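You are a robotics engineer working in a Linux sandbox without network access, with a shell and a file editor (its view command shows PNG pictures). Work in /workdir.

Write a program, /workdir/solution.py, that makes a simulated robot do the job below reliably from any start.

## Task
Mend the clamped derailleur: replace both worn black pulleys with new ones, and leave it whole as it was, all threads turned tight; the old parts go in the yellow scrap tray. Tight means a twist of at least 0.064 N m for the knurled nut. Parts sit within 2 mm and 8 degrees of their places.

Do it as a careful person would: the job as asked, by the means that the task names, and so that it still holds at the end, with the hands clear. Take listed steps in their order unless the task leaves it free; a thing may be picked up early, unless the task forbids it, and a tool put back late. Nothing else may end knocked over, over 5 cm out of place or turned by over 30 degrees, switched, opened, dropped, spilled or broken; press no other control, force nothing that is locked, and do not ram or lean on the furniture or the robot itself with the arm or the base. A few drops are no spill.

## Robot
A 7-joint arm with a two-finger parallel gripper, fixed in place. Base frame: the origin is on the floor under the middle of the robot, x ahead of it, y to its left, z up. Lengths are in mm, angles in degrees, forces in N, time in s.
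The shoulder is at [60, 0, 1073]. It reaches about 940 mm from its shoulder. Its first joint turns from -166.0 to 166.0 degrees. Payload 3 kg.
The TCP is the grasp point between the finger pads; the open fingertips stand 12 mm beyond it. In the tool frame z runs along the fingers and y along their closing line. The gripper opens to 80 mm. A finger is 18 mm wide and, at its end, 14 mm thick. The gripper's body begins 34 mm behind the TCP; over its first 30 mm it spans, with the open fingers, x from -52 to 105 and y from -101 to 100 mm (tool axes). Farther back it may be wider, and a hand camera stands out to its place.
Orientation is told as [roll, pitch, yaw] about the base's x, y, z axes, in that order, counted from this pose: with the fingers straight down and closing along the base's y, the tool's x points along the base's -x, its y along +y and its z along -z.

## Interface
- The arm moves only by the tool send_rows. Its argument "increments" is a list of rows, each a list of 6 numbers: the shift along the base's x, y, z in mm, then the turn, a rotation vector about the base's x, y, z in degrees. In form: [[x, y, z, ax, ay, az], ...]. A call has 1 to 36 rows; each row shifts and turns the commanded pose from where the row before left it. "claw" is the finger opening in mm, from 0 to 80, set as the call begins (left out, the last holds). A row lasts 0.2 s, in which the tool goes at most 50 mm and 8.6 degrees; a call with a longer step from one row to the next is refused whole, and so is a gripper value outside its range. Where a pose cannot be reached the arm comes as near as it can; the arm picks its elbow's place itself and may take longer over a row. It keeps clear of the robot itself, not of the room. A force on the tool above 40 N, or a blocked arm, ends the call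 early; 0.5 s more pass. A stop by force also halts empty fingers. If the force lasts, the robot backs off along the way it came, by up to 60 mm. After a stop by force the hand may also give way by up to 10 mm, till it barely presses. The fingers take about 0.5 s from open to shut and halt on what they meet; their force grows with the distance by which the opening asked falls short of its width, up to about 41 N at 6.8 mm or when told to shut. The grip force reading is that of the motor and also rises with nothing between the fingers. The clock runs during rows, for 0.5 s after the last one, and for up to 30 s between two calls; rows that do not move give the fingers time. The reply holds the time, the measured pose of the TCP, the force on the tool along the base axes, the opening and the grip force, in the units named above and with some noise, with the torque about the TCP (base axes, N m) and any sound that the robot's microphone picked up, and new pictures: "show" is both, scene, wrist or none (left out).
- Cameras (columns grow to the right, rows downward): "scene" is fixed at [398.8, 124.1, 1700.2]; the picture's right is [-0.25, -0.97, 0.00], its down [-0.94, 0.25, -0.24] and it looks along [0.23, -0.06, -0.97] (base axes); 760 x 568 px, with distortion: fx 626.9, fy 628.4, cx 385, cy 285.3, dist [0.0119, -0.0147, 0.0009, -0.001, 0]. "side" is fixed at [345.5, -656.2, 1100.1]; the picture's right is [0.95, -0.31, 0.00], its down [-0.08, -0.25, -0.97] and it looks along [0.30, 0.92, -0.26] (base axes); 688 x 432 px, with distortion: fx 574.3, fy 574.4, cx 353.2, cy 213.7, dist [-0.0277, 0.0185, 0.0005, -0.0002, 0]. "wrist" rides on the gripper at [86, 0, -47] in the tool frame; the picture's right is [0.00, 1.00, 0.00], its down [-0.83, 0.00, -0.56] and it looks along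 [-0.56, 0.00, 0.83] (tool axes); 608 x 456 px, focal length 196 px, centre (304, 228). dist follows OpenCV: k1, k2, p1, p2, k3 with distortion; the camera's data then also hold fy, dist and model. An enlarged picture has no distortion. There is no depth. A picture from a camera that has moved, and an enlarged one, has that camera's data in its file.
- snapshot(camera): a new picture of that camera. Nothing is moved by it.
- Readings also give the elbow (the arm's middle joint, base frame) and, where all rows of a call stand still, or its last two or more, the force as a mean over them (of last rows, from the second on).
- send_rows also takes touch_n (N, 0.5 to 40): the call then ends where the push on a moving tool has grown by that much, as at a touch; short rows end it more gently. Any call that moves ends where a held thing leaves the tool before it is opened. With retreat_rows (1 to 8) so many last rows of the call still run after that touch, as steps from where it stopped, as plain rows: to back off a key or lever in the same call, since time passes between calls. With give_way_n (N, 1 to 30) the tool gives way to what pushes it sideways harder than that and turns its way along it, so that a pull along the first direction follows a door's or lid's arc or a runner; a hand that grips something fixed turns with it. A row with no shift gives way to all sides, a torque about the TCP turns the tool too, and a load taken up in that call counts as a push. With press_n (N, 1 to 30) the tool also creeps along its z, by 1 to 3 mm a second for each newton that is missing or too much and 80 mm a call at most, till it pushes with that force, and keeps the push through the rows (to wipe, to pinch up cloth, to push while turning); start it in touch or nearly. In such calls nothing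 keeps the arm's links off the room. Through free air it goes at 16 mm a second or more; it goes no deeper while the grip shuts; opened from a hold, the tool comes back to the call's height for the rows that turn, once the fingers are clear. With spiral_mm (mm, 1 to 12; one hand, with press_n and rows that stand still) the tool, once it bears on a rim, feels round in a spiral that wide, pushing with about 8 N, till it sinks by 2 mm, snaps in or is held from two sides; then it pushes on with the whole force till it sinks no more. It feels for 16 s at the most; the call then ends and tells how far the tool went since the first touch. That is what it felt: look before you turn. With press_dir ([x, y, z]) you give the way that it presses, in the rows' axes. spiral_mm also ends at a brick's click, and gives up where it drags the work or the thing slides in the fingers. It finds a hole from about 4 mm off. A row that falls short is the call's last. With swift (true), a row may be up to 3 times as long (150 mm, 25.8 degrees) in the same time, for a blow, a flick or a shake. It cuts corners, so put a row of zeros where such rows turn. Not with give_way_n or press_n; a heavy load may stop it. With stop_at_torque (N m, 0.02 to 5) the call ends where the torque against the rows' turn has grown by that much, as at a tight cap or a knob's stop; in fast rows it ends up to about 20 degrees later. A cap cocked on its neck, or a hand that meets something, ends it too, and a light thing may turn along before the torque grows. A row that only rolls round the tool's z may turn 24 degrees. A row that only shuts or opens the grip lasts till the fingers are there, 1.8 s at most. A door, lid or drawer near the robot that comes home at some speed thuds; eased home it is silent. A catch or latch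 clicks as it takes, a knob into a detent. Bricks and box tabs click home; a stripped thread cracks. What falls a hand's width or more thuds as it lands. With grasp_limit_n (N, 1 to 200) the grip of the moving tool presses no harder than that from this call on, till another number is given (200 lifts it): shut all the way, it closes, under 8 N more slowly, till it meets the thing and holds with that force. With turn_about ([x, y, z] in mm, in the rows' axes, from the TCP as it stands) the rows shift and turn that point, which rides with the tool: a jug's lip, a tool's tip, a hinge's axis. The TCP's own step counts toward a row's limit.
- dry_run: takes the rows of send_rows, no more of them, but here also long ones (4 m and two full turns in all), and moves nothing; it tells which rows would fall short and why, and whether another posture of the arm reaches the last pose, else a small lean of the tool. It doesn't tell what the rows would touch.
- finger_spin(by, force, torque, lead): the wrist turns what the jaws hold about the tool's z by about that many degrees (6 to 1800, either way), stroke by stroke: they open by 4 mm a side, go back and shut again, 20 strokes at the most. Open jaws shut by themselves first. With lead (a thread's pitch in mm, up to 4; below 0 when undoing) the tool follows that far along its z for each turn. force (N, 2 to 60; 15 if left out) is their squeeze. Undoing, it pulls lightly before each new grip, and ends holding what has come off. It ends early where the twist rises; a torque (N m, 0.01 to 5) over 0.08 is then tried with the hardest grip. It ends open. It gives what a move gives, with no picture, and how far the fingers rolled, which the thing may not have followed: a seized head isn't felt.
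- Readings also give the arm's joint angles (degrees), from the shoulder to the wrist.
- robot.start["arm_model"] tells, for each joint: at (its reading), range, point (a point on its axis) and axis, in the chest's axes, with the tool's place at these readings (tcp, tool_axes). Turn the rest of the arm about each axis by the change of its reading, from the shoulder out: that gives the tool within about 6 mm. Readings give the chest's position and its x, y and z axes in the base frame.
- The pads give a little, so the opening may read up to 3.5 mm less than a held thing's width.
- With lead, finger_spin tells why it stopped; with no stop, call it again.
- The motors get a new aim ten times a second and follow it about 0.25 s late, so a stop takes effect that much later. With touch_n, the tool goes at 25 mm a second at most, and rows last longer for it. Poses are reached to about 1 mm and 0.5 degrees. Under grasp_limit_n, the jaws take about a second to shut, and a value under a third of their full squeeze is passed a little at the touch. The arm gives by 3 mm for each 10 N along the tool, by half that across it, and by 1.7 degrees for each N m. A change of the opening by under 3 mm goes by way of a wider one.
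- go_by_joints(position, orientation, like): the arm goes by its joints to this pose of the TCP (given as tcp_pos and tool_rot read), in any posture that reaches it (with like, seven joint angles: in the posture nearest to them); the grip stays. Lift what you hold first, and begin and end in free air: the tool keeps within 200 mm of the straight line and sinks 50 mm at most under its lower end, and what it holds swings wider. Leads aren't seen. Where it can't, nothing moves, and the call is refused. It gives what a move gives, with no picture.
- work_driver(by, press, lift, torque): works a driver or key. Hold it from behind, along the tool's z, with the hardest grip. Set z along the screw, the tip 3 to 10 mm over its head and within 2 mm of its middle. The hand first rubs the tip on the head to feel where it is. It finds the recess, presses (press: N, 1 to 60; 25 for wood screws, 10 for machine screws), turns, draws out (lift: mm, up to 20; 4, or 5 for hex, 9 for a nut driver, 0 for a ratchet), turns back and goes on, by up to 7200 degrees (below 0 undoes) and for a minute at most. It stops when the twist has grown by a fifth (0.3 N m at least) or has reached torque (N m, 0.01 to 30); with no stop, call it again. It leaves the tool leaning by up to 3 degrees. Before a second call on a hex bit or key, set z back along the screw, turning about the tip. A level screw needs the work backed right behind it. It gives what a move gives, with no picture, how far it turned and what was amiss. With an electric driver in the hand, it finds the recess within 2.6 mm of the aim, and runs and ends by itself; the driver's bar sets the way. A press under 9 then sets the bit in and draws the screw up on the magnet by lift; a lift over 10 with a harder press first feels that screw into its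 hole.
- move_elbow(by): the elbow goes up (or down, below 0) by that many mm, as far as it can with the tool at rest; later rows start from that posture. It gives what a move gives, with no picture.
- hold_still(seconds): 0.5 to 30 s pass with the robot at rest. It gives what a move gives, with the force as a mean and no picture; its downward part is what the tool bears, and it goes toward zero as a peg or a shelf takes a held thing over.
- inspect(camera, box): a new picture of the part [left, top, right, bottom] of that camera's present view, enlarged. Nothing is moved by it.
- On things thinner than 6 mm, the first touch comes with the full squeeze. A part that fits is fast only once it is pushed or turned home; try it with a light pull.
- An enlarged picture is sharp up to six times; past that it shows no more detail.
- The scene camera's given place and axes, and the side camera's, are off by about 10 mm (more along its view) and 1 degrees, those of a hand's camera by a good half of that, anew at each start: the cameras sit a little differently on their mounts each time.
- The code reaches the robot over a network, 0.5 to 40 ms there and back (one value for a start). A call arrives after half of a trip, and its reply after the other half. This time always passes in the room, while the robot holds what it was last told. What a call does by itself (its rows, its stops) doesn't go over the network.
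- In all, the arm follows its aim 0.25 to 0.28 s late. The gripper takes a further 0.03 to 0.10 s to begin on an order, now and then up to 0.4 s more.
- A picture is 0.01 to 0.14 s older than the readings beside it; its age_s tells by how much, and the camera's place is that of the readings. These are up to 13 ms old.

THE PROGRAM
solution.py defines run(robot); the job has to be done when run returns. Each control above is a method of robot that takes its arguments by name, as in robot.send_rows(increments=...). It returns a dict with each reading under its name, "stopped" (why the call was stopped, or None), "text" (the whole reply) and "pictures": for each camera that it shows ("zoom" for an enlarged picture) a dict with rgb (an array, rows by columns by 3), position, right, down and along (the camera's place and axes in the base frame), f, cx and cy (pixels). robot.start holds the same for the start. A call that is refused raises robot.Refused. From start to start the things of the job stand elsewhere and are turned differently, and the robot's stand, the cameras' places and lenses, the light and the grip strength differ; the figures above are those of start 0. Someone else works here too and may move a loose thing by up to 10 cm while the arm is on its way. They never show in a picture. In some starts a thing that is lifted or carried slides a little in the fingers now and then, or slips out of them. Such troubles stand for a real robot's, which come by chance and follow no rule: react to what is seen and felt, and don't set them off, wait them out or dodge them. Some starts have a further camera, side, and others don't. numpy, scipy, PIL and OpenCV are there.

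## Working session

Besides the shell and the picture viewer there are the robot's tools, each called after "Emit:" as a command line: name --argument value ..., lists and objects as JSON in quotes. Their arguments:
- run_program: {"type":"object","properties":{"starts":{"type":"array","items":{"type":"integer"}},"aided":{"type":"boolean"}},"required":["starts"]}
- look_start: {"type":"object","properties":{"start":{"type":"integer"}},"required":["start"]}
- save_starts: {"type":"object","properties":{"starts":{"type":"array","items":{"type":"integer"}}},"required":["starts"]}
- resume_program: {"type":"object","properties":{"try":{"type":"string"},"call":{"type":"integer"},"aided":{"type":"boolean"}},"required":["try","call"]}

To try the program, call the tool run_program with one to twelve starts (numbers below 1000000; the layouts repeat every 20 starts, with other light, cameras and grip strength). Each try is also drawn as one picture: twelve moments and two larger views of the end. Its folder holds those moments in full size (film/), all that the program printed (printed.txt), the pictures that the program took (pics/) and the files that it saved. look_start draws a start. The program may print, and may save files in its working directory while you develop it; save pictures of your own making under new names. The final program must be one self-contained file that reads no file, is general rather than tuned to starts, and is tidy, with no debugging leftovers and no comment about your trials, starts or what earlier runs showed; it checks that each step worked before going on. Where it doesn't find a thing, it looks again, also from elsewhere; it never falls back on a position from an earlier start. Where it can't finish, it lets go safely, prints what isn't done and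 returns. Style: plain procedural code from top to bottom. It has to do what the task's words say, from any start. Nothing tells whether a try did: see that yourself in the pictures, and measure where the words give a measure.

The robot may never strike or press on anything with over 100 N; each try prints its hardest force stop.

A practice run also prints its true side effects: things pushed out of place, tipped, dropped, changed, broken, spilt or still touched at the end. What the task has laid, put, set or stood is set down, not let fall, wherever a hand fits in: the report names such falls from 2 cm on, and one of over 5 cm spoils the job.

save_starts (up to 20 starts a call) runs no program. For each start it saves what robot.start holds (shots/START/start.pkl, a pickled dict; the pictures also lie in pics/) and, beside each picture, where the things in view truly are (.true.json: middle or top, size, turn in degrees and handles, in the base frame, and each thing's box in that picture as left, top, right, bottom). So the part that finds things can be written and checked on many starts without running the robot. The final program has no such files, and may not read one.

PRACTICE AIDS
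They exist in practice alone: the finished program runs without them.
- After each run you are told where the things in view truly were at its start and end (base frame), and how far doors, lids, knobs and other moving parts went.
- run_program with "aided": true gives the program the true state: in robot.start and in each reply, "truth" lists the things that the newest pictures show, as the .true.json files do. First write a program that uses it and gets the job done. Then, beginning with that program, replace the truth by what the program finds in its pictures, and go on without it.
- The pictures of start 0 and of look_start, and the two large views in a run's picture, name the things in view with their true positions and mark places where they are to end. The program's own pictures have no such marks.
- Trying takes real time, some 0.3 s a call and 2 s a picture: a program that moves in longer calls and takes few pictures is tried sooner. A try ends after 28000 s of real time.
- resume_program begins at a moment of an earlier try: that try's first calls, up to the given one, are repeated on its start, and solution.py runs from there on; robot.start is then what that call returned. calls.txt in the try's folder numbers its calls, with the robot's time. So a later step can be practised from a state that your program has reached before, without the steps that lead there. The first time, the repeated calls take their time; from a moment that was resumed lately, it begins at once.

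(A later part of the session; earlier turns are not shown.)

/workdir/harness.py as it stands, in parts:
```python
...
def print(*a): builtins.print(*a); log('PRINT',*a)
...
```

```bash
cd /workdir && sed -n 760,1290p solution.py
```

```text
    if part['period'] == 180:
        return heading(pose[1]) + np.arange(-540, 540, 180 / len(part['widths']))
    if min(apart(pose[0], on_cage(0, side, 0)) for side in (STUD, -STUD)) < 3:
        return now['heading'] + np.array([-90, 90])
    return heading(pose[1]) + 90 + np.arange(-540, 540, part['period'] / 2 or 10)


def skew(a, b, period=180):
    return (a - b + period / 2) % period - period / 2


def by_ends(part, yaw):
    """Whether jaws that are turned by yaw against a long part meet its ends."""
    return bool(part['period'] == 180 and abs(skew(yaw, 0)) > 45)


def jaws_fit(part, within):
    return any(abs(now['reply']['grip_width'] - width) < within for width in part['widths'])


def choose_grip(key, normal, tried, pitch, wish):
    """The hand's angles, the way from the part to the TCP and the opening: with room around, and not like those tried.

    The hand leans back by pitch, and keeps to the yaw wish if that is given.
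    """
    part, pose = now['things'][key]
    tops, choices = obstacles(but=key), []
    tops = tops[np.abs(tops[:, :2] - pose[0][:2]).max(1) < 170]
    for yaw in [yaw for yaw in grip_yaws(key) if can_turn_to(yaw, pose[0])]:
        aim = leaning(normal, yaw) - [0, pitch, 0]
        ends = by_ends(part, yaw - heading(pose[1]))
        cost = 0.03 * abs(yaw - now['aim'][0]) + 0.3 * cramp(pose[0], aim) + 18 * ends
        if wish is not None:
            cost += abs(skew(yaw, wish, 360))
        alike = [grip[1:] for grip in tried if abs(skew(yaw, grip[0])) < 20]
        for shift in part['shifts']:
            offset = normal * (part['grip'] + 0.12 * pitch) + turn(*aim)[:, 0] * shift
            for play in (PLAY, 6):
                opening = part['widths'][ends] + play
                room = min(clearance(tops, pose[0] + offset, aim, opening), 25) - 2 * abs(shift) + 0.3 * play
                merit = room - cost - 5 * len(alike) - 20 * alike.count((shift, opening))
                choices.append((merit, aim, offset, opening, shift))
    _, aim, offset, opening, shift = max(choices, key=lambda choice: choice[0])
    tried.append((aim[0], shift, opening))
    return aim, offset, opening


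def take_hold(key):
    """Note that the jaws, just shut, hold this part where it was seen."""
    pose = now['things'][key][1]
    position, axes = hand()
    now['grip'] = (pose[0] - position) @ axes * [1, 0, 1], axes.T @ pose[1]
    now['carried'] = key


def drag(key):
    """Slide a part that is hemmed in towards more room, with the shut fingers pressed lightly on its top."""
    part, (origin, axes) = now['things'][key]
    if apart(origin, now['things']['tray'][1][0]) < 140:
        find('tray')
    tops = obstacles(but=key)
    nearest = cKDTree(tops[tops[:, 2] > origin[2] + 3, :2])
    path = [origin + UP * FINGERTIP]
    for _ in range(10):
        around = path[-1] + spots(ring(4, corners=16), 0)
        path.append(around[np.argmax(nearest.query(around[:, :2])[0])])
    choices = []
    for point in path[:3 if part['name'] == NUT['name'] else 6]:
        for yaw in [yaw for yaw in range(-240, 300, 15) if can_turn_to(yaw, point)]:
            room = min(clearance(tops, point + UP * 5, level(yaw), 0), 16)
            choices.append((room - apart(point, origin) - 0.01 * abs(yaw - now['aim'][0]), point, yaw))
    _, point, yaw = max(choices, key=lambda choice: choice[0])
    open_to(0)
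    travel(point + UP * 45, level(yaw))
    highest = max(10, (part['edges'][:, :3] @ axes[2]).max()) + 5     # a touch above this is not on the part
    if not move(point + UP * 2, step=2, touch_n=2) and tcp()[2] < point[2] + highest:
        send([np.append(shift, [0, 0, 0]) for shift in np.diff(path, axis=0)], press_n=3, touch_n=10)
        now['things'][key] = part, (origin + path[-1] - path[0], axes)
    rise(30)


def pick(key, tried, pitch=0, wish=None):
    """Find the part, look again from just over it, grip it and lift it. False if that did not work.

    A fallen part is dragged instead after two failures, or if it leans so that the hand has no room.
    """
    first = find(key)
    part, pose = now['things'][key]
    normal = pose[1][:, 2] if slant(pose[1]) > 5 and part is not LYING_NUT else UP
    aim, offset, opening = choose_grip(key, normal, tried, 12 if part is LYING_NUT else pitch, wish)
    leans = slant(pose[1]) > 15
    cramped = leans and len(tried) % 3 == 1 and clearance(obstacles(but=key), pose[0] + offset, aim, opening) < 0
    if (cramped or len(tried) % 3 == 0) and pose[0][2] - now['cage'][2] < (35 if leans else 15):
        drag(key)
        return False
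    open_to(opening)
    travel(pose[0] + offset + normal * 38, aim)
    second = look(pose[0] + UP * 5, part['size'] + 12)
    pose = fit(part, [first, second], pose, 0.5, 3, 3)[0]
    if fit(part, [second], pose, 0.3, 0.3, 1)[1] < part['sure']:
        return False
    now['things'][key] = part, pose
    if part['period'] == 180:
        aim[0] += skew(heading(pose[1]), aim[0], 90)

    point = pose[0] + offset
    below = part['below'] if pose[0][2] > now['cage'][2] + 14 else 0
    if move(point + normal * 32, aim, step=5, touch_n=5):
        settle(point + normal * 32, 0.6)
        if move(point - normal * below, step=4.5, touch_n=5):
            settle(point - normal * below, 0.6)
        else:
            rise(0.4)
    if (tcp() - point) @ normal < min(2.5 + len(tried) / 2, 5):
        send([STILL], claw=0, grasp_limit_n=1 if part is UPTURNED_PLATE else 200)
        if jaws_fit(part, 2):
            take_hold(key)
            if move(tcp() + normal * 24, step=4, touch_n=12):
                tried.clear()
                return True
            move(point, step=4, touch_n=5)
        elif part is PLATE and now['reply']['grip_width'] < 4:    # the block is not on top
            now['things'][key] = UPTURNED_PLATE, pose
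        open_to(opening)
    if part is UPTURNED_PLATE:
        now['things'][key] = PLATE, pose
    move(point + normal * 38)
    return False


def let_go(key):
    """Open the jaws just enough, and draw the hand straight up."""
    part = now['things'][key][0]
    now['things'][key] = part, held_pose()
    open_to(now['reply']['grip_width'] + 7)
    rise(30, step=15)


def held_pose():
    position, axes = hand()
    return position + axes @ now['grip'][0], axes @ now['grip'][1]


def measure_grip():
    """See how the part lies in the jaws now: it may have slid down, and a large part also sideways or round.

    False if it is not held about as it was taken.
    """
    part = now['things'][now['carried']][0]
    view = look(held_pose()[0] + UP * 4, part['size'] + 12)
    origin, axes = held_pose()
    fits = [fit(part, [view], (origin - UP * drop, axes), 0.25, 1.2, 2, upright=True) for drop in (0, 3.5)]
    pose, score = max(fits, key=lambda entry: entry[1])
    if score < 0.42 and part is not NUT:
        yaws = heading(axes) + np.array([-4, 0, 4]) if part is PLATE else None
        rough = [entry for drop in (0, 4) for entry in scan(part, view, origin - UP * drop, 14, yaws, keep=2)]
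        rough = [entry[1] for entry in sorted(rough, key=lambda entry: -entry[0])[:3]]
        pose, score = max([(pose, score + 0.04)] + [fit(part, [view], start, 1, 4, 6) for start in rough],
                          key=lambda entry: entry[1])
    if score < 0.25 or slant(pose[1]) > 15 or not jaws_fit(part, 2.5):
        return False
    position, axes = hand()
    now['grip'] = (pose[0] - position) @ axes, axes.T @ pose[1]
    return True


def carriage(yaw):
    """The angles that hold the part level at this yaw of the hand, and the way from its origin to the TCP then."""
    x, y, z = now['grip'][1][:, 2]
    aim = np.array([yaw, -np.degrees(np.arcsin(x)), np.degrees(np.arctan2(y, z))])
    if slant(now['grip'][1]) < 1.5:
        aim = level(yaw)
    return aim, -turn(*aim) @ now['grip'][0]


def set_down(key, place, yaw, slack):
    """Lower the held part till it or the fingers touch, and let go if that is within slack mm over place."""
    aim, offset = carriage(yaw)
    travel(place + offset + UP * 45, aim)
    if not measure_grip():
        slack = 18
    aim, offset = carriage(yaw)
    point = place + offset + UP * max(0, FINGERTIP - offset[2])
    move(point + UP * 32, aim)
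    settle(point + UP * 32, 0.7)
    if move(point + UP * 7, step=5, touch_n=4):
        move(point - UP * 5, step=1.2, touch_n=2.5)
    if tcp()[2] - point[2] > slack:
        rise(35, step=10)
        return False
    let_go(key)
    return True


def park(key):
    """Set the held part down on the bench; a place that turns out to be taken is not tried again."""
    part = now['things'][key][0]
    place, aim = free_spot(part, [level(now['heading'] + (0 if by_ends(part, heading(now['grip'][1])) else 90))])
    if not set_down(key, place, aim[0], 3):
        now['fixed'] = np.vstack([now['fixed'], place + UP * 25])
        return False
    find(key)
    return True


def tip(key):
    """Tip the held nut forward and let it down, so that it falls onto its next side; gives the hand's yaw."""
    place, aim = free_spot(NUT, [np.array([now['heading'] + yaw, 42, 0]) for yaw in (-90, -45, 0, 45, 90)])
    travel(place + UP * TRAVEL, level(aim[0]))
    move(place + UP * TRAVEL, aim, touch_n=10)
    if move(place + UP * 23, step=5, touch_n=4):
        move(place + UP * 5, step=1.2, touch_n=2.5)
    let_go(key)
    now['things'][key] = NUT, (place, np.eye(3))
    move(place + UP * TRAVEL)
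    move(place + UP * TRAVEL, level(aim[0]))
    return aim[0]


def turn_over(key):
    """Set the held nut down, tip it onto its side, and then on onto its other face."""
    if park(key) and pick(key, [], pitch=25):
        yaw = tip(key)
        if pick(key, [], wish=yaw) and now['things'][key][0] is LYING_NUT:
            tip(key)


def lay_over(key):
    """Lay the plate, lightly held by one end, on its other face.

    Its weight swings it down in the jaws while the hand leans back; leaning forward then takes it past the vertical.
    """
    place, aim = free_spot(PLATE, [np.array([now['heading'] + yaw, 42, 0]) for yaw in (0, -45, 45)])
    high, axes = on_cage(-100, 0, 170), turn(aim[0])
    travel(high, level(now['heading']))
    move(on_cage(60, 0, 245), [now['heading'], -50, 0])
    send([STILL] * 10)
    move(high, level(now['heading']))
    travel(place + axes @ [-55, 0, 170], level(aim[0]))
    for back, up in ((55, 170), (55, 100), (0, 16)):
        move(place + axes @ [-back, 0, up], aim, touch_n=8)
    let_go(key)
    now['things'][key] = PLATE, (place - axes[:, 0] * STUD, axes)
    move(place + UP * TRAVEL)
    move(place + UP * TRAVEL, level(aim[0]))


def in_tray(key):
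    tray = now['things']['tray'][1]
    along, across, up = (now['things'][key][1][0] - tray[0]) @ tray[1]
    return abs(across) < TRAY_INSIDE[0] - 18 and abs(along) < TRAY_INSIDE[1] - 18 and up < TRAY_HEIGHT - 8


def tray_spot(key):
    """The place in the tray and the hand's yaw that leave room for the hand and for the other pulley."""
    position, axes = now['things']['tray'][1]
    others = [pose[0] for name, (part, pose) in now['things'].items() if part is OLD and name != key and in_tray(name)]
    tops = obstacles()
    tops = tops[(np.abs(tops[:, :2] - position[:2]).max(1) < 200) & (tops[:, 2] > position[2] + 18)]
    choices = []
    for along in (-27, -24, -20, -12, 0, 12, 20, 24, 27):
        for across in (-9, 0, 9):
            place = position + axes @ [along, across, TRAY_FLOOR]
            spread = min([apart(place, other) for other in others] + [50]) if others else 2 * abs(along)
            for yaw in heading(axes) + np.arange(-360, 400, 7.5):
                if can_turn_to(yaw, place):
                    gap = clearance(tops, place + UP * FINGERTIP, level(yaw), OLD['widths'][0] + 7)
                    merit = 3 * min(gap, 4) + 0.5 * min(gap, 12) + 0.5 * spread - 0.01 * abs(yaw - now['aim'][0])
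                    choices.append((merit, place, yaw))
    return max(choices, key=lambda choice: choice[0])[1:]


def scrap(key):
    """Lay the held pulley in the tray, and see that it is there."""
    find('tray')
    if not set_down(key, *tray_spot(key), 12):
        return False
    find(key)
    return in_tray(key)


def slip_on(key, left, seat, yaw, slack):
    """Lower the held part onto its stud or studs; if it stays more than slack mm short, feel for the hole.

    Gives by how much it is short of its seat in the end.
    """
    place, above = on_cage(0, left, seat), on_cage(0, left, STUD_TOP + 7)
    aim, offset = carriage(yaw)
    travel(above + offset + UP * 8, aim)
    if not measure_grip():
        return np.inf
    aim, offset = carriage(yaw - (skew(heading(now['grip'][1]), 0) if now['things'][key][0] is PLATE else 0))
    move(above + offset, aim)
    settle(above + offset, 0.4)
    move(place + offset - UP * 4, step=2, touch_n=4)
    if held_pose()[0][2] - place[2] > slack:
        send([STILL] * 2, press_n=6, spiral_mm=4, press_dir=[0, 0, -1])
    return held_pose()[0][2] - place[2]


def sits(key, left, seat):
    """Whether the part is seen in its place on the derailleur."""
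    now['things'][key] = now['things'][key][0], (on_cage(0, left, seat), now['things'][key][1][1])
    first = find(key)
    part, pose = now['things'][key]
    if apart(pose[0], on_cage(0, left, 0)) > 8:
        return False
    move(on_cage(45, left, TRAVEL + 20), level(now['heading']))
    pose = fit(part, [first, look(pose[0] + UP * 5, part['size'] + 12)], pose, 0.5, 3, 3)[0]
    now['things'][key] = part, pose
    return np.linalg.norm(pose[0] - on_cage(0, left, seat)) < 2 and slant(pose[1]) < 5


def mount(key, left, seat):
    """Fit the held pulley or plate; one that is held by its ends or will not go on is set down, to be gripped anew."""
    part = now['things'][key][0]
    slack = 2.5 + part['below']
    wish = now['aim'][0]
    if part is PLATE:   # each end goes back on its own stud
        wish = now['heading'] + skew(90, heading(now['grip'][1]), 360)
    yaw = min((yaw for yaw in now['heading'] + np.array([90, -90]) if can_turn_to(yaw, on_cage(0, left, 0))),
              key=lambda yaw: abs(yaw - wish))
    for _ in range(0 if by_ends(part, heading(now['grip'][1])) else 3):
        if slip_on(key, left, seat, yaw, slack) <= slack:
            let_go(key)
            return sits(key, left, seat)
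        rise(15, step=3)
    park(key)
    return False


# ---------------------------------------------------------------- threads

def strokes(left, start, by, height, feed, **options):
    """Quarter turns of a nut from the yaw start: yields the number of each when it is done, the jaws still shut.

    The open jaws swing only between the diagonals, where they are clear of the block on the plate.
    height(n) is the TCP's height over the bench for stroke n, and feed(n) how far it moves up during it.
    """
    shift = np.zeros(3)
    for number in range(45):
        now['aim'] = level(now['heading'] + start)
        if number:
            send([STILL, np.append(shift, [0, 0, 0])] + rolls(now['aim'][0] - angles()[0]), claw=21)
        settle(on_cage(0, left, height(number)), 2)
        shift = (on_cage(0, left, height(number)) - tcp()) * 0.6
        shift[2] += height(number + 1) - height(number) - feed(number)
        send([STILL] + rolls(by, feed(number)) + [STILL] * 2 * (feed(number) > 1), claw=0, **options)
        now['aim'] = level(angles()[0])
        yield number


def unscrew(key, left):
    """Turn a nut off its stud, trying it with a light pull once it is nearly off; ends holding it."""
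    rise_per_stroke = PITCH / 4
    last = int((STUD_TOP - NUT_SEAT - 3) / rise_per_stroke)
    point = on_cage(0, left, NUT_SEAT + NUT['grip'])
    open_to(21)
    travel(point + UP * 25, level(now['heading'] + 45))
    settle(point + UP * 25, 0.6)
    move(point, step=5, touch_n=5)
    settle(point)

    def height(number):
        return NUT_SEAT + NUT['grip'] + rise_per_stroke * max(0, min(number, last) - 3)

    for number in strokes(left, 45, 90, height, lambda number: 3.2 if number >= last - 3 else rise_per_stroke):
        lifted = tcp()[2] - on_cage(0, left, height(number))[2]
        if number == 0 and not jaws_fit(NUT, 2):
            break
        if number >= last - 3 and lifted > 2 and now['reply']['mean force'][2] > -1.5:
            now['things'][key] = NUT, (on_cage(0, left, STUD_TOP - 3 + lifted), np.eye(3))
            return take_hold(key)
    raise Failed('a nut does not come off')


def start_thread(key, left):
    """Set the held nut on its stud and give it a quarter turn. True once it holds against a light pull.

    A nut that sinks past the start of the thread does not take this way up, and is turned over.
    """
    for slack in (1.0, -np.inf, -np.inf):
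        short = slip_on(key, left, STUD_TOP - 3, now['heading'] + 135, slack)
        if short < -2.8:
            rise(15, step=2)
            turn_over(key)
            return False
        if short < 8:
            send([[0, 0, -0.11, 0, 0, -90 / 11]] * 11, turn_about=(held_pose()[0] - tcp()).tolist())
            now['aim'] = angles()
            if not rise(6, step=1, touch_n=3):
                return True
    park(key)
    return False


def screw_on(key, left):
    """Start the held nut, run it down, and tighten it till three strokes in a row end at a firm twist."""
    if not start_thread(key, left):
        return False

    def height(number):
        return max(NUT_SEAT + 0.3, STUD_TOP - 3.5 - number * PITCH / 4) + NUT['grip']

    open_to(21)
    move(on_cage(0, left, height(0)), level(now['heading'] + 135))
    firm = 0
    for _ in strokes(left, 135, -90, height, lambda number: -0.45, stop_at_torque=FIRM):
        firm = firm + 1 if 'torque' in (now['reply']['stopped'] or '') else 0
        if firm == 3 or not jaws_fit(NUT, 3):
            break
    else:
        now['things'][key] = NUT, (on_cage(0, left, NUT_SEAT), np.eye(3))
        take_hold(key)
        if rise(15, step=2, touch_n=10):
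            turn_over(key)
            return False
    if firm == 3:
        send([[0, 0, 0, 0, 0, -3]] * 6)     # ends gently, so that the wrist does not swing back
    open_to(21)
    rise(25, step=15)
    if sits(key, left, NUT_SEAT):
        if firm < 3:
            raise Failed('a nut is down, but does not get tight')
        return True
    if apart(now['things'][key][1][0], on_cage(0, left, 0)) < 3:
        unscrew(key, left)
    return False


# ---------------------------------------------------------------- the job

def bring(key, put, *where):
    """Pick a part up and put it in its place; again, if it is dropped or is not seen there afterwards."""
    tried, blocks = [], 0
    for _ in range(30):
        try:
            if now['carried'] or pick(key, tried):
                if now['things'][key][0] is LYING_NUT:
                    tip(key)
                elif now['things'][key][0] is UPTURNED_PLATE:
                    lay_over(key)
                elif put(key, *where):
                    return
            elif put is scrap and len(tried) > 4 and in_tray(key):
                return
        except Blocked:
            blocks += 1
            if now['carried'] or blocks > 2:
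                raise
            move(tcp() + UP * 40, level(angles()[0]), step=15)
        except Dropped:
            print('The', now['things'][key][0]['name'], 'slipped out of the fingers; looking for it.')
            now['things'][key] = now['things'][key][0], (over_bench(tcp(), 0), held_pose()[1])
            open_to(now['things'][key][0]['widths'][0] + PLAY)
    raise Failed('the ' + now['things'][key][0]['name'] + ' could not be put in its place')


def take_stock():
    """Find the derailleur, the tray and the new pulleys."""
    picture, (position, axes) = now['reply']['pictures']['wrist'], hand()
    now['camera'] = dict(picture, position=(picture['position'] - position) @ axes,
                         **{name: picture[name] @ axes for name in ('right', 'down', 'along')})
    find_derailleur()
    calibrate()
    across = turn(now['heading'] + 90)
    now['things']['plate'] = PLATE, (on_cage(0, 0, PLATE_SEAT), across)
    for side, left in SIDES:
        now['things'][side + ' nut'] = NUT, (on_cage(0, left, NUT_SEAT), across)
        now['things'][side + ' old'] = OLD, (on_cage(0, left, PULLEY_SEAT), across)
    survey()
    find('tray')


def withdraw():
    """Set down what the hand still holds, and take the hand clear."""
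    try:
        if now['carried']:
            park(now['carried'])
    except (Failed, Dropped):
        pass
    if not now['carried']:
        open_to(now['reply']['grip_width'] + 7)
    rise(max(0.0, now.get('cage', tcp())[2] + 200 - tcp()[2]), touch_n=15)


def run(robot):
    now.clear()
    now.update(robot=robot, reply=robot.start, mount=np.zeros(6), things={}, carried=None)
    now['aim'] = angles()
    steps = ['find the parts', 'take the nuts off', 'take the plate off', 'scrap the worn pulleys',
             'fit the new pulleys', 'put the plate back', 'screw the nuts on and tighten them', 'check the tray']
    try:
        take_stock()
        steps.pop(0)

        for side, left in SIDES:
            unscrew(side + ' nut', left)
            bring(side + ' nut', park)
        steps.pop(0)

        bring('plate', park)
        steps.pop(0)

        for side, _ in SIDES:
            bring(side + ' old', scrap)
        steps.pop(0)

        for side, left in SIDES:
            bring(side + ' new', mount, left, PULLEY_SEAT)
        steps.pop(0)

        bring('plate', mount, 0, PLATE_SEAT)
        steps.pop(0)

        for side, left in SIDES:
            bring(side + ' nut', screw_on, left)
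        steps.pop(0)

        find('tray')
        for side, _ in SIDES:
            find(side + ' old')
            if not in_tray(side + ' old'):
                bring(side + ' old', scrap)
        print('Done: new pulleys fitted, both nuts tight, worn pulleys in the tray.')
    except (Failed, robot.Refused) as error:
        print('Stopped: %s. Not done: %s.' % (error, '; '.join(steps)))
    withdraw()
```

```bash
cd /workdir && cp solution.py bak/final_0210.py && python3 - <<'E'
import ast,re,collections
src=open('solution.py').read()
t=ast.parse(src)
names=collections.Counter(n.id for n in ast.walk(t) if isinstance(n,ast.Name) and isinstance(n.ctx,ast.Load))
for n in t.body:
    if isinstance(n,(ast.FunctionDef,ast.ClassDef)) and not names[n.name]: print('unused def',n.name)
    if isinstance(n,ast.Assign):
        for x in n.targets:
            if isinstance(x,ast.Name) and not names[x.id]: print('unused const',x.id)
for f in ast.walk(t):
    if isinstance(f,ast.FunctionDef):
        st={n.id for n in ast.walk(f) if isinstance(n,ast.Name) and isinstance(n.ctx,ast.Store)}|{a.arg for a in f.args.args}
        ld={n.id for n in ast.walk(f) if isinstance(n,ast.Name) and isinstance(n.ctx,ast.Load)}
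        u=st-ld-{'_'}
        if u: print(f.name,u)
print('ok')
E
```

```text
ok
```

Emit:
run_program --starts '[88,89,90,91,92,93,94,95,96,97,98,99]'

```text
start 88: the program ran to its end; ended at 833 s after 570 calls; force stops 0; side effects: none; picture: runs/052_start88/film.png
truly, at the start (base frame, mm): cage plate middle [718.0, 195.0, 795.0], turned -90.0 degrees; new red pulley middle [620.0, 107.0, 762.0], turned -98.0 degrees; new red pulley middle [609.0, 31.0, 762.0], turned -98.0 degrees; knurled nut middle [718.0, 231.0, 798.0], turned -90.0 degrees; knurled nut middle [718.0, 159.0, 798.0], turned -90.0 degrees; worn black pulley middle [718.0, 231.0, 787.0], turned -90.0 degrees; worn black pulley middle [718.0, 159.0, 787.0], turned -90.0 degrees; yellow scrap tray top [755.0, 323.0, 747.0], turned 31.0 degrees; yellow scrap tray middle [755.0, 324.0, 756.0], turned 31.0 degrees; peg board middle [664.0, 62.0, 751.0], turned -98.0 degrees
truly, at the end (base frame, mm): cage plate middle [718.0, 195.0, 795.0], turned -90.0 degrees; new red pulley middle [718.0, 231.0, 787.0], turned -49.0 degrees; new red pulley middle [718.0, 160.0, 787.0], turned -99.0 degrees; knurled nut middle [718.0, 231.0, 798.0], turned 12.0 degrees; knurled nut middle [718.0, 159.0, 798.0], turned 8.0 degrees; worn black pulley middle [736.0, 355.0, 750.0], turned -94.0 degrees; worn black pulley middle [766.0, 299.0, 752.0], turned -146.0 degrees; yellow scrap tray top [761.0, 320.0, 747.0], turned 34.0 degrees; yellow scrap tray middle [761.0, 320.0, 756.0], turned 34.0 degrees; leaflet middle [1031.0, 195.0, 873.0], turned -90.0 degrees; peg board middle [664.0, 62.0, 751.0], turned -98.0 degrees; shiny twenty-five-tooth sprocket middle [755.0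, -90.0, 799.0], turned -90.0 degrees; shiny twenty-two-tooth sprocket middle [802.0, -90.0, 793.0], turned -90.0 degrees; shiny thirty-two-tooth sprocket middle [851.0, -90.0, 813.0], turned -90.0 degrees; shiny eighteen-tooth sprocket middle [706.0, -90.0, 785.0], turned -90.0 degrees; slotted block middle [753.0, -90.0, 751.0], turned -90.0 degrees
Done: new pulleys fitted, both nuts tight, worn pulleys in the tray.

start 89: the program ran to its end; ended at 842 s after 555 calls; force stops 0; side effects: none; picture: runs/052_start89/film.png
truly, at the start (base frame, mm): cage plate middle [370.0, 646.0, 795.0], turned -45.0 degrees; new red pulley middle [345.0, 467.0, 762.0], turned -48.0 degrees; new red pulley middle [395.0, 410.0, 762.0], turned -48.0 degrees; knurled nut middle [344.0, 671.0, 798.0], turned -45.0 degrees; knurled nut middle [395.0, 620.0, 798.0], turned -45.0 degrees; worn black pulley middle [344.0, 671.0, 787.0], turned -45.0 degrees; worn black pulley middle [395.0, 620.0, 787.0], turned -45.0 degrees; yellow scrap tray top [272.0, 699.0, 747.0], turned 152.0 degrees; peg board middle [407.0, 472.0, 751.0], turned -48.0 degrees; shiny fourteen-tooth sprocket middle [529.0, 402.0, 777.0], turned -45.0 degrees; shiny eighteen-tooth sprocket middle [563.0, 436.0, 785.0], turned -45.0 degrees
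truly, at the end (base frame, mm): cage plate middle [370.0, 646.0, 795.0], turned -45.0 degrees; new red pulley middle [345.0, 671.0, 787.0], turned -102.0 degrees; new red pulley middle [396.0, 620.0, 787.0], turned -53.0 degrees; knurled nut middle [344.0, 671.0, 798.0], turned 23.0 degrees; knurled nut middle [395.0, 620.0, 798.0], turned 57.0 degrees; worn black pulley middle [259.0, 674.0, 751.0], turned -163.0 degrees; worn black pulley middle [283.0, 717.0, 751.0], turned 18.0 degrees; yellow scrap tray top [274.0, 694.0, 747.0], turned 153.0 degrees; yellow scrap tray middle [273.0, 695.0, 756.0], turned 153.0 degrees; peg board middle [407.0, 472.0, 751.0], turned -48.0 degrees; leaflet middle [613.0, 837.0, 873.0], turned -43.0 degrees; shiny twenty-five-tooth sprocket middle [597.0, 470.0, 799.0], turned -45.0 degrees; shiny eighteen-tooth sprocket middle [563.0, 436.0, 785.0], turned -45.0 degrees; shiny fourteen-tooth sprocket middle [529.0, 402.0, 777.0], turned -45.0 degrees; shiny twenty-two-tooth sprocket middle [631.0, 504.0, 793.0], turned -45.0 degrees; shiny thirty-two-tooth sprocket middle [666.0, 538.0, 813.0], turned -45.0 degrees
Done: new pulleys fitted, both nuts tight, worn pulleys in the tray.

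start 90: the program ran to its end; ended at 829 s after 562 calls; force stops 0; side effects: none; picture: runs/052_start90/film.png
truly, at the start (base frame, mm): cage plate middle [618.0, 245.0, 795.0], turned -90.0 degrees; new red pulley middle [549.0, 133.0, 762.0], turned -88.0 degrees; new red pulley middle [551.0, 57.0, 762.0], turned -88.0 degrees; knurled nut middle [618.0, 281.0, 798.0], turned -90.0 degrees; knurled nut middle [618.0, 209.0, 798.0], turned -90.0 degrees; worn black pulley middle [618.0, 281.0, 787.0], turned -90.0 degrees; worn black pulley middle [618.0, 209.0, 787.0], turned -90.0 degrees; yellow scrap tray top [658.0, 400.0, 744.0], turned -90.0 degrees
truly, at the end (base frame, mm): cage plate middle [618.0, 245.0, 795.0], turned -90.0 degrees; new red pulley middle [618.0, 281.0, 787.0], turned -65.0 degrees; new red pulley middle [618.0, 209.0, 787.0], turned -131.0 degrees; knurled nut middle [618.0, 281.0, 798.0], turned 11.0 degrees; knurled nut middle [618.0, 209.0, 798.0], turned 8.0 degrees; worn black pulley middle [634.0, 390.0, 748.0], turned -98.0 degrees; worn black pulley middle [671.0, 391.0, 749.0], turned -97.0 degrees; yellow scrap tray top [655.0, 400.0, 744.0], turned -90.0 degrees; yellow scrap tray middle [655.0, 400.0, 753.0], turned -90.0 degrees; leaflet middle [909.0, 205.0, 873.0], turned -96.0 degrees; peg board middle [600.0, 97.0, 751.0], turned -88.0 degrees; shiny twenty-five-tooth sprocket middle [655.0, -40.0, 799.0], turned -90.0 degrees; shiny eighteen-tooth sprocket middle [606.0, -40.0, 785.0], turned -90.0 degrees; shiny twenty-two-tooth sprocket middle [702.0, -40.0, 793.0], turned -90.0 degrees; shiny thirty-two-tooth sprocket middle [751.0, -40.0, 813.0], turned -90.0 degrees; shiny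 fourteen-tooth sprocket middle [558.0, -40.0, 777.0], turned -90.0 degrees
Done: new pulleys fitted, both nuts tight, worn pulleys in the tray.

start 91: the program ran to its end; ended at 85 s after 68 calls; force stops 0; side effects: none; picture: runs/052_start91/film.png
truly, at the start (base frame, mm): cage plate middle [668.0, 245.0, 795.0], turned -90.0 degrees; new red pulley middle [622.0, 133.0, 762.0], turned -90.0 degrees; new red pulley middle [622.0, 57.0, 762.0], turned -90.0 degrees; knurled nut middle [668.0, 281.0, 798.0], turned -90.0 degrees; knurled nut middle [668.0, 209.0, 798.0], turned -90.0 degrees; worn black pulley middle [668.0, 281.0, 787.0], turned -90.0 degrees; worn black pulley middle [668.0, 209.0, 787.0], turned -90.0 degrees; yellow scrap tray top [708.0, 400.0, 744.0], turned -90.0 degrees; yellow scrap tray middle [708.0, 400.0, 753.0], turned -90.0 degrees; peg board middle [672.0, 94.0, 751.0], turned -90.0 degrees
truly, at the end (base frame, mm): cage plate middle [668.0, 245.0, 795.0], turned -90.0 degrees; new red pulley middle [622.0, 133.0, 762.0], turned -90.0 degrees; new red pulley middle [622.0, 57.0, 762.0], turned -90.0 degrees; knurled nut middle [668.0, 281.0, 798.0], turned -90.0 degrees; knurled nut middle [668.0, 209.0, 798.0], turned -90.0 degrees; worn black pulley middle [668.0, 281.0, 787.0], turned -90.0 degrees; worn black pulley middle [668.0, 209.0, 787.0], turned -90.0 degrees; yellow scrap tray top [708.0, 400.0, 744.0], turned -90.0 degrees; peg board middle [672.0, 94.0, 751.0], turned -90.0 degrees; yellow scrap tray middle [708.0, 400.0, 753.0], turned -90.0 degrees; shiny twenty-five-tooth sprocket middle [705.0, -40.0, 799.0], turned -90.0 degrees; shiny eighteen-tooth sprocket middle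 [656.0, -40.0, 785.0], turned -90.0 degrees; leaflet middle [948.0, 157.0, 873.0], turned -91.0 degrees; shiny fourteen-tooth sprocket middle [608.0, -40.0, 777.0], turned -90.0 degrees; shiny twenty-two-tooth sprocket middle [752.0, -40.0, 793.0], turned -90.0 degrees; slotted block middle [703.0, -40.0, 751.0], turned -90.0 degrees
Stopped: the nuts of the derailleur could not be measured. Not done: find the parts; take the nuts off; take the plate off; scrap the worn pulleys; fit the new pulleys; put the plate back; screw the nuts on and tighten them; check the tray.

start 92: the program ran to its end; ended at 844 s after 581 calls; force stops 0; side effects: none; picture: runs/052_start92/film.png
truly, at the start (base frame, mm): cage plate middle [618.0, 395.0, 795.0], turned -90.0 degrees; new red pulley middle [579.0, 283.0, 762.0], turned -84.0 degrees; new red pulley middle [588.0, 208.0, 762.0], turned -84.0 degrees; knurled nut middle [618.0, 431.0, 798.0], turned -90.0 degrees; knurled nut middle [618.0, 359.0, 798.0], turned -90.0 degrees; worn black pulley middle [618.0, 431.0, 787.0], turned -90.0 degrees; worn black pulley middle [618.0, 359.0, 787.0], turned -90.0 degrees; yellow scrap tray top [571.0, 498.0, 747.0], turned 98.0 degrees; shiny fourteen-tooth sprocket middle [558.0, 110.0, 777.0], turned -90.0 degrees; shiny eighteen-tooth sprocket middle [606.0, 110.0, 785.0], turned -90.0 degrees; shiny twenty-five-tooth sprocket middle [655.0, 110.0, 799.0], turned -90.0 degrees; sprocket spacer middle [557.0, -12.0, 767.0], turned -90.0 degrees; sprocket spacer middle [621.0, -12.0, 767.0], turned -90.0 degrees; shiny twenty-two-tooth sprocket middle [702.0, 110.0, 793.0], turned -90.0 degrees; slotted block middle [653.0, 110.0, 751.0],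 turned -90.0 degrees; shiny thirty-two-tooth sprocket middle [751.0, 110.0, 813.0], turned -90.0 degrees
truly, at the end (base frame, mm): cage plate middle [618.0, 395.0, 795.0], turned -90.0 degrees; new red pulley middle [618.0, 431.0, 787.0], turned -49.0 degrees; new red pulley middle [618.0, 359.0, 787.0], turned 98.0 degrees; knurled nut middle [618.0, 431.0, 798.0], turned -4.0 degrees; knurled nut middle [618.0, 359.0, 798.0], turned 3.0 degrees; worn black pulley middle [537.0, 498.0, 751.0], turned 143.0 degrees; worn black pulley middle [593.0, 493.0, 752.0], turned -96.0 degrees; yellow scrap tray top [570.0, 498.0, 747.0], turned 99.0 degrees; yellow scrap tray middle [570.0, 499.0, 756.0], turned 99.0 degrees; peg board middle [633.0, 251.0, 751.0], turned -84.0 degrees; leaflet middle [916.0, 380.0, 873.0], turned -94.0 degrees; shiny twenty-five-tooth sprocket middle [655.0, 110.0, 799.0], turned -90.0 degrees; shiny eighteen-tooth sprocket middle [606.0, 110.0, 785.0], turned -90.0 degrees; shiny fourteen-tooth sprocket middle [558.0, 110.0, 777.0], turned -90.0 degrees; shiny twenty-two-tooth sprocket middle [702.0, 110.0, 793.0], turned -90.0 degrees; slotted block middle [653.0, 110.0, 751.0], turned -90.0 degrees
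Done: new pulleys fitted, both nuts tight, worn pulleys in the tray.

start 93: the program ran to its end; ended at 848 s after 566 calls; force stops 0; side effects: none; picture: runs/052_start93/film.png
truly, at the start (base frame, mm): cage plate middle [618.0, 295.0, 795.0], turned -90.0 degrees; new red pulley middle [620.0, 190.0, 762.0], turned -89.0 degrees; new red pulley middle [621.0, 114.0, 762.0], turned -89.0 degrees; knurled nut middle [618.0, 331.0, 798.0], turned -90.0 degrees; knurled nut middle [618.0, 259.0, 798.0], turned -90.0 degrees; worn black pulley middle [618.0, 331.0, 787.0], turned -90.0 degrees; worn black pulley middle [618.0, 259.0, 787.0], turned -90.0 degrees; yellow scrap tray top [658.0, 450.0, 744.0], turned -90.0 degrees; sprocket spacer middle [557.0, -112.0, 767.0], turned -90.0 degrees; lockring middle [553.0, -200.0, 747.0], turned -90.0 degrees; sprocket spacer middle [621.0, -112.0, 767.0], turned -90.0 degrees; shiny fourteen-tooth sprocket middle [558.0, 10.0, 777.0], turned -90.0 degrees; axle end cap middle [553.0, -280.0, 750.0], turned -90.0 degrees; shiny eighteen-tooth sprocket middle [606.0, 10.0, 785.0], turned -90.0 degrees; shiny twenty-five-tooth sprocket middle [655.0, 10.0, 799.0], turned -90.0 degrees; peg board middle [653.0, -112.0, 754.0], turned -90.0 degrees
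truly, at the end (base frame, mm): cage plate middle [618.0, 295.0, 795.0], turned -90.0 degrees; new red pulley middle [618.0, 332.0, 787.0], turned -49.0 degrees; new red pulley middle [618.0, 260.0, 787.0], turned 81.0 degrees; knurled nut middle [618.0, 331.0, 798.0], turned 81.0 degrees; knurled nut middle [618.0, 259.0, 798.0], turned 81.0 degrees; worn black pulley middle [633.0, 440.0, 748.0], turned -122.0 degrees; worn black pulley middle [673.0, 441.0, 749.0], turned -92.0 degrees; yellow scrap tray top [654.0, 450.0, 744.0], turned -91.0 degrees; yellow scrap tray middle [654.0, 450.0, 753.0], turned -91.0 degrees; leaflet middle [906.0, 294.0, 873.0], turned -93.0 degrees; peg board middle [671.0, 153.0, 751.0], turned -89.0 degrees; shiny twenty-five-tooth sprocket middle [655.0, 10.0, 799.0], turned -90.0 degrees; shiny twenty-two-tooth sprocket middle [702.0, 10.0, 793.0], turned -90.0 degrees; shiny eighteen-tooth sprocket middle [606.0, 10.0, 785.0], turned -90.0 degrees; shiny thirty-two-tooth sprocket middle [751.0, 10.0, 813.0], turned -90.0 degrees; shiny fourteen-tooth sprocket middle [558.0, 10.0, 777.0], turned -90.0 degrees
Done: new pulleys fitted, both nuts tight, worn pulleys in the tray.

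start 94: the program ran to its end; ended at 855 s after 585 calls; force stops 0; side effects: none; picture: runs/052_start94/film.png
truly, at the start (base frame, mm): cage plate middle [618.0, 195.0, 795.0], turned -90.0 degrees; new red pulley middle [547.0, 96.0, 762.0], turned -100.0 degrees; new red pulley middle [534.0, 21.0, 762.0], turned -100.0 degrees; knurled nut middle [618.0, 231.0, 798.0], turned -90.0 degrees; knurled nut middle [618.0, 159.0, 798.0], turned -90.0 degrees; worn black pulley middle [618.0, 231.0, 787.0], turned -90.0 degrees; worn black pulley middle [618.0, 159.0, 787.0], turned -90.0 degrees; yellow scrap tray top [658.0, 350.0, 744.0], turned -90.0 degrees
truly, at the end (base frame, mm): cage plate middle [618.0, 195.0, 795.0], turned -90.0 degrees; new red pulley middle [618.0, 159.0, 787.0], turned -65.0 degrees; new red pulley middle [618.0, 231.0, 787.0], turned -82.0 degrees; knurled nut middle [618.0, 231.0, 798.0], turned 7.0 degrees; knurled nut middle [618.0, 159.0, 798.0], turned 11.0 degrees; worn black pulley middle [680.0, 341.0, 748.0], turned -91.0 degrees; worn black pulley middle [640.0, 349.0, 749.0], turned -91.0 degrees; yellow scrap tray top [658.0, 350.0, 744.0], turned -90.0 degrees; yellow scrap tray middle [658.0, 350.0, 753.0], turned -90.0 degrees; peg board middle [590.0, 50.0, 751.0], turned -100.0 degrees; leaflet middle [888.0, 125.0, 873.0], turned -91.0 degrees; shiny twenty-five-tooth sprocket middle [655.0, -90.0, 799.0], turned -90.0 degrees; shiny eighteen-tooth sprocket middle [606.0, -90.0, 785.0], turned -90.0 degrees; shiny twenty-two-tooth sprocket middle [702.0, -90.0, 793.0], turned -90.0 degrees; shiny fourteen-tooth sprocket middle [558.0, -90.0, 777.0], turned -90.0 degrees; shiny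 thirty-two-tooth sprocket middle [751.0, -90.0, 813.0], turned -90.0 degrees
The knurled nut slipped out of the fingers; looking for it.
Done: new pulleys fitted, both nuts tight, worn pulleys in the tray.

start 95: the program ran to its end; ended at 864 s after 575 calls; force stops 0; side effects: none; picture: runs/052_start95/film.png
truly, at the start (base frame, mm): cage plate middle [540.0, -334.0, 795.0], turned -135.0 degrees; new red pulley middle [349.0, -290.0, 762.0], turned -100.0 degrees; new red pulley middle [336.0, -365.0, 762.0], turned -100.0 degrees; knurled nut middle [565.0, -309.0, 798.0], turned -135.0 degrees; knurled nut middle [514.0, -360.0, 798.0], turned -135.0 degrees; worn black pulley middle [565.0, -309.0, 787.0], turned -135.0 degrees; worn black pulley middle [514.0, -360.0, 787.0], turned -135.0 degrees; yellow scrap tray top [677.0, -253.0, 744.0], turned -135.0 degrees; peg board middle [391.0, -336.0, 751.0], turned -100.0 degrees; shiny fourteen-tooth sprocket middle [295.0, -493.0, 777.0], turned -135.0 degrees; shiny eighteen-tooth sprocket middle [330.0, -528.0, 785.0], turned -135.0 degrees; shiny twenty-five-tooth sprocket middle [364.0, -562.0, 799.0], turned -135.0 degrees; shiny twenty-two-tooth sprocket middle [398.0, -596.0, 793.0], turned -135.0 degrees; slotted block middle [363.0, -561.0, 751.0], turned -135.0 degrees; shiny thirty-two-tooth sprocket middle [432.0, -630.0, 813.0], turned -135.0 degrees; sprocket spacer middle [209.0, -579.0, 767.0], turned -135.0 degrees
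truly, at the end (base frame, mm): cage plate middle [539.0, -334.0, 795.0], turned -135.0 degrees; new red pulley middle [565.0, -309.0, 787.0], turned -78.0 degrees; new red pulley middle [514.0, -360.0, 787.0], turned -176.0 degrees; knurled nut middle [565.0, -309.0, 798.0], turned 38.0 degrees; knurled nut middle [514.0, -360.0, 798.0], turned 38.0 degrees; worn black pulley middle [694.0, -288.0, 748.0], turned 82.0 degrees; worn black pulley middle [661.0, -242.0, 748.0], turned 11.0 degrees; yellow scrap tray top [681.0, -263.0, 744.0], turned -131.0 degrees; yellow scrap tray middle [681.0, -263.0, 753.0], turned -131.0 degrees; peg board middle [391.0, -336.0, 751.0], turned -100.0 degrees; leaflet middle [705.0, -559.0, 873.0], turned -130.0 degrees; shiny twenty-five-tooth sprocket middle [364.0, -562.0, 799.0], turned -135.0 degrees; shiny eighteen-tooth sprocket middle [330.0, -528.0, 785.0], turned -135.0 degrees; shiny twenty-two-tooth sprocket middle [398.0, -596.0, 793.0], turned -135.0 degrees; shiny fourteen-tooth sprocket middle [295.0, -493.0, 777.0], turned -135.0 degrees; shiny thirty-two-tooth sprocket middle [432.0, -630.0, 813.0], turned -135.0 degrees
Done: new pulleys fitted, both nuts tight, worn pulleys in the tray.

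start 96: the program ran to its end; ended at 1003 s after 686 calls; force stops 0; side effects: none; picture: runs/052_start96/film.png
truly, at the start (base frame, mm): cage plate middle [370.0, 646.0, 795.0], turned -45.0 degrees; new red pulley middle [422.0, 558.0, 762.0], turned -49.0 degrees; new red pulley middle [472.0, 500.0, 762.0], turned -49.0 degrees; knurled nut middle [344.0, 671.0, 798.0], turned -45.0 degrees; knurled nut middle [395.0, 620.0, 798.0], turned -45.0 degrees; worn black pulley middle [344.0, 671.0, 787.0], turned -45.0 degrees; worn black pulley middle [395.0, 620.0, 787.0], turned -45.0 degrees; yellow scrap tray top [272.0, 734.0, 747.0], turned 30.0 degrees
truly, at the end (base frame, mm): cage plate middle [370.0, 646.0, 795.0], turned -45.0 degrees; new red pulley middle [344.0, 671.0, 787.0], turned -4.0 degrees; new red pulley middle [395.0, 621.0, 787.0], turned -118.0 degrees; knurled nut middle [344.0, 671.0, 798.0], turned 110.0 degrees; knurled nut middle [395.0, 620.0, 798.0], turned 121.0 degrees; worn black pulley middle [275.0, 702.0, 752.0], turned -176.0 degrees; worn black pulley middle [259.0, 730.0, 754.0], turned 11.0 degrees; yellow scrap tray top [270.0, 726.0, 747.0], turned 34.0 degrees; yellow scrap tray middle [270.0, 726.0, 756.0], turned 34.0 degrees; peg board middle [485.0, 562.0, 751.0], turned -49.0 degrees; leaflet middle [623.0, 818.0, 873.0], turned -49.0 degrees; shiny eighteen-tooth sprocket middle [563.0, 436.0, 785.0], turned -45.0 degrees; shiny twenty-five-tooth sprocket middle [598.0, 469.0, 799.0], turned -45.0 degrees; shiny fourteen-tooth sprocket middle [529.0, 402.0, 777.0], turned -45.0 degrees; shiny twenty-two-tooth sprocket middle [631.0, 504.0, 793.0], turned -45.0 degrees; slotted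 block middle [596.0, 469.0, 751.0], turned -45.0 degrees
Done: new pulleys fitted, both nuts tight, worn pulleys in the tray.

start 97: the program ran to its end; ended at 820 s after 562 calls; force stops 0; side effects: none; picture: runs/052_start97/film.png
truly, at the start (base frame, mm): cage plate middle [668.0, 245.0, 795.0], turned -90.0 degrees; new red pulley middle [623.0, 148.0, 762.0], turned -95.0 degrees; new red pulley middle [616.0, 72.0, 762.0], turned -95.0 degrees; knurled nut middle [668.0, 281.0, 798.0], turned -90.0 degrees; knurled nut middle [668.0, 209.0, 798.0], turned -90.0 degrees; worn black pulley middle [668.0, 281.0, 787.0], turned -90.0 degrees; worn black pulley middle [668.0, 209.0, 787.0], turned -90.0 degrees; yellow scrap tray top [708.0, 400.0, 744.0], turned -90.0 degrees; yellow scrap tray middle [708.0, 400.0, 753.0], turned -90.0 degrees
truly, at the end (base frame, mm): cage plate middle [668.0, 245.0, 795.0], turned -89.0 degrees; new red pulley middle [668.0, 281.0, 787.0], turned -98.0 degrees; new red pulley middle [668.0, 209.0, 787.0], turned -115.0 degrees; knurled nut middle [668.0, 281.0, 798.0], turned 7.0 degrees; knurled nut middle [668.0, 209.0, 798.0], turned 12.0 degrees; worn black pulley middle [734.0, 390.0, 748.0], turned -90.0 degrees; worn black pulley middle [694.0, 391.0, 749.0], turned -90.0 degrees; yellow scrap tray top [712.0, 400.0, 744.0], turned -90.0 degrees; yellow scrap tray middle [712.0, 400.0, 753.0], turned -90.0 degrees; peg board middle [670.0, 105.0, 751.0], turned -95.0 degrees; leaflet middle [954.0, 184.0, 873.0], turned -86.0 degrees; shiny twenty-five-tooth sprocket middle [705.0, -40.0, 799.0], turned -90.0 degrees; shiny eighteen-tooth sprocket middle [656.0, -40.0,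 785.0], turned -90.0 degrees; shiny twenty-two-tooth sprocket middle [752.0, -40.0, 793.0], turned -90.0 degrees; shiny fourteen-tooth sprocket middle [608.0, -40.0, 777.0], turned -90.0 degrees; shiny thirty-two-tooth sprocket middle [801.0, -40.0, 813.0], turned -90.0 degrees
Done: new pulleys fitted, both nuts tight, worn pulleys in the tray.

start 98: the program ran to its end; ended at 897 s after 611 calls; force stops 0; side effects: none; picture: runs/052_start98/film.png
truly, at the start (base frame, mm): cage plate middle [718.0, 295.0, 795.0], turned -90.0 degrees; new red pulley middle [679.0, 192.0, 762.0], turned -90.0 degrees; new red pulley middle [680.0, 116.0, 762.0], turned -90.0 degrees; knurled nut middle [718.0, 331.0, 798.0], turned -90.0 degrees; knurled nut middle [718.0, 259.0, 798.0], turned -90.0 degrees; worn black pulley middle [718.0, 331.0, 787.0], turned -90.0 degrees; worn black pulley middle [718.0, 259.0, 787.0], turned -90.0 degrees; yellow scrap tray top [610.0, 310.0, 747.0], turned 54.0 degrees; sprocket spacer middle [657.0, -112.0, 767.0], turned -90.0 degrees; lockring middle [653.0, -200.0, 747.0], turned -90.0 degrees; axle end cap middle [653.0, -280.0, 750.0], turned -90.0 degrees; shiny fourteen-tooth sprocket middle [658.0, 10.0, 777.0], turned -90.0 degrees; sprocket spacer middle [721.0, -112.0, 767.0], turned -90.0 degrees; shiny eighteen-tooth sprocket middle [706.0, 10.0, 785.0], turned -90.0 degrees; peg board middle [753.0, -112.0, 754.0], turned -90.0 degrees; shiny twenty-five-tooth sprocket middle [755.0, 10.0, 799.0], turned -90.0 degrees
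truly, at the end (base frame, mm): cage plate middle [718.0, 295.0, 795.0], turned -90.0 degrees; new red pulley middle [718.0, 331.0, 787.0], turned -49.0 degrees; new red pulley middle [718.0, 259.0, 787.0], turned -114.0 degrees; knurled nut middle [718.0, 331.0, 798.0], turned 6.0 degrees; knurled nut middle [718.0, 259.0, 798.0], turned -28.0 degrees; worn black pulley middle [584.0, 334.0, 750.0], turned -83.0 degrees; worn black pulley middle [626.0, 293.0, 752.0], turned -148.0 degrees; yellow scrap tray top [615.0, 313.0, 747.0], turned 55.0 degrees; yellow scrap tray middle [615.0, 313.0, 756.0], turned 55.0 degrees; peg board middle [729.0, 154.0, 751.0], turned -90.0 degrees; shiny fourteen-tooth sprocket middle [658.0, 10.0, 777.0], turned -90.0 degrees; shiny eighteen-tooth sprocket middle [706.0, 10.0, 785.0], turned -90.0 degrees; shiny twenty-five-tooth sprocket middle [755.0, 10.0, 799.0], turned -90.0 degrees; slotted block middle [753.0, 10.0, 751.0], turned -90.0 degrees; shiny twenty-two-tooth sprocket middle [802.0, 10.0, 793.0], turned -90.0 degrees; shiny thirty-two-tooth sprocket middle [851.0, 10.0, 813.0], turned -90.0 degrees
The knurled nut slipped out of the fingers; looking for it.
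Done: new pulleys fitted, both nuts tight, worn pulleys in the tray.

start 99: the program ran to its end; ended at 868 s after 593 calls; force stops 0; side effects: none; picture: runs/052_start99/film.png
truly, at the start (base frame, mm): cage plate middle [299.0, 646.0, 795.0], turned -45.0 degrees; new red pulley middle [334.0, 528.0, 762.0], turned -45.0 degrees; new red pulley middle [388.0, 474.0, 762.0], turned -45.0 degrees; knurled nut middle [274.0, 671.0, 798.0], turned -45.0 degrees; knurled nut middle [325.0, 620.0, 798.0], turned -45.0 degrees; worn black pulley middle [274.0, 671.0, 787.0], turned -45.0 degrees; worn black pulley middle [325.0, 620.0, 787.0], turned -45.0 degrees; yellow scrap tray top [223.0, 755.0, 747.0], turned -91.0 degrees; yellow scrap tray middle [222.0, 755.0, 756.0], turned -91.0 degrees
truly, at the end (base frame, mm): cage plate middle [299.0, 646.0, 795.0], turned -45.0 degrees; new red pulley middle [273.0, 671.0, 787.0], turned -20.0 degrees; new red pulley middle [325.0, 620.0, 787.0], turned -86.0 degrees; knurled nut middle [274.0, 671.0, 798.0], turned 54.0 degrees; knurled nut middle [325.0, 620.0, 798.0], turned 58.0 degrees; worn black pulley middle [252.0, 757.0, 752.0], turned 142.0 degrees; worn black pulley middle [200.0, 744.0, 751.0], turned 112.0 degrees; yellow scrap tray top [222.0, 753.0, 747.0], turned -90.0 degrees; yellow scrap tray middle [222.0, 753.0, 756.0], turned -90.0 degrees; peg board middle [397.0, 537.0, 751.0], turned -45.0 degrees; leaflet middle [511.0, 859.0, 873.0], turned -41.0 degrees; shiny twenty-five-tooth sprocket middle [527.0, 470.0, 799.0], turned -45.0 degrees; shiny eighteen-tooth sprocket middle [492.0, 436.0, 785.0], turned -45.0 degrees; shiny fourteen-tooth sprocket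 middle [458.0, 402.0, 777.0], turned -45.0 degrees; shiny twenty-two-tooth sprocket middle [560.0, 504.0, 793.0], turned -45.0 degrees; slotted block middle [525.0, 469.0, 751.0], turned -45.0 degrees
Done: new pulleys fitted, both nuts tight, worn pulleys in the tray.
```

```bash
cd /workdir && ls runs/052_start91 runs/052_start91/pics | head -80; cut -c1-200 runs/052_start91/calls.txt | head -80
```

```text
runs/052_start91:
calls.txt
film
film.png
pics
printed.txt
solution.py

runs/052_start91/pics:
000_scene.json
000_scene.png
000_side.json
000_side.png
000_wrist.json
000_wrist.png
001_scene.json
001_scene.png
004_zoom.json
004_zoom.png
008_zoom.json
008_zoom.png
011_zoom.json
011_zoom.png
015_zoom.json
015_zoom.png
018_zoom.json
018_zoom.png
022_zoom.json
022_zoom.png
025_zoom.json
025_zoom.png
029_zoom.json
029_zoom.png
032_zoom.json
032_zoom.png
036_zoom.json
036_zoom.png
037_scene.json
037_scene.png
040_zoom.json
040_zoom.png
044_zoom.json
044_zoom.png
047_zoom.json
047_zoom.png
051_zoom.json
051_zoom.png
054_zoom.json
054_zoom.png
058_zoom.json
058_zoom.png
061_zoom.json
061_zoom.png
065_zoom.json
065_zoom.png
068_zoom.json
068_zoom.png
072_zoom.json
072_zoom.png
073_scene.json
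073_scene.png
076_zoom.json
076_zoom.png
1 0.1 s snapshot
2 3.6 s send_rows
3 4.3 s send_rows
4 4.3 s inspect
5 5.9 s send_rows
6 6.6 s send_rows
7 6.6 s inspect
8 8.0 s send_rows
9 8.8 s send_rows
10 8.8 s inspect
11 11.6 s send_rows
12 12.3 s send_rows
13 12.3 s inspect
14 13.9 s send_rows
15 14.6 s send_rows
16 14.6 s inspect
17 18.8 s send_rows
18 19.5 s send_rows
19 19.5 s inspect
20 22.3 s send_rows
21 23.0 s send_rows
22 23.0 s inspect
23 28.1 s send_rows
24 28.8 s send_rows
25 28.8 s inspect
26 31.1 s send_rows
27 31.8 s send_rows
28 31.8 s inspect
29 34.2 s send_rows
30 34.9 s send_rows
31 34.9 s inspect
32 39.6 s snapshot
33 42.8 s send_rows
34 43.5 s send_rows
35 43.5 s inspect
36 45.3 s send_rows
37 46.0 s send_rows
38 46.1 s inspect
39 47.6 s send_rows
40 48.4 s send_rows
41 48.4 s inspect
42 51.3 s send_rows
43 52.0 s send_rows
44 52.0 s inspect
45 53.8 s send_rows
46 54.5 s send_rows
47 54.5 s inspect
48 59.0 s send_rows
49 59.7 s send_rows
50 59.7 s inspect
51 62.3 s send_rows
52 63.0 s send_rows
53 63.0 s inspect
54 67.8 s send_rows
55 68.5 s send_rows
56 68.5 s inspect
57 70.7 s send_rows
58 71.4 s send_rows
59 71.5 s inspect
60 73.9 s send_rows
61 74.6 s send_rows
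62 74.6 s inspect
63 78.9 s snapshot
64 82.3 s send_rows
65 83.0 s send_rows
66 83.0 s inspect
67 84.0 s send_rows
68 84.7 s send_rows
```

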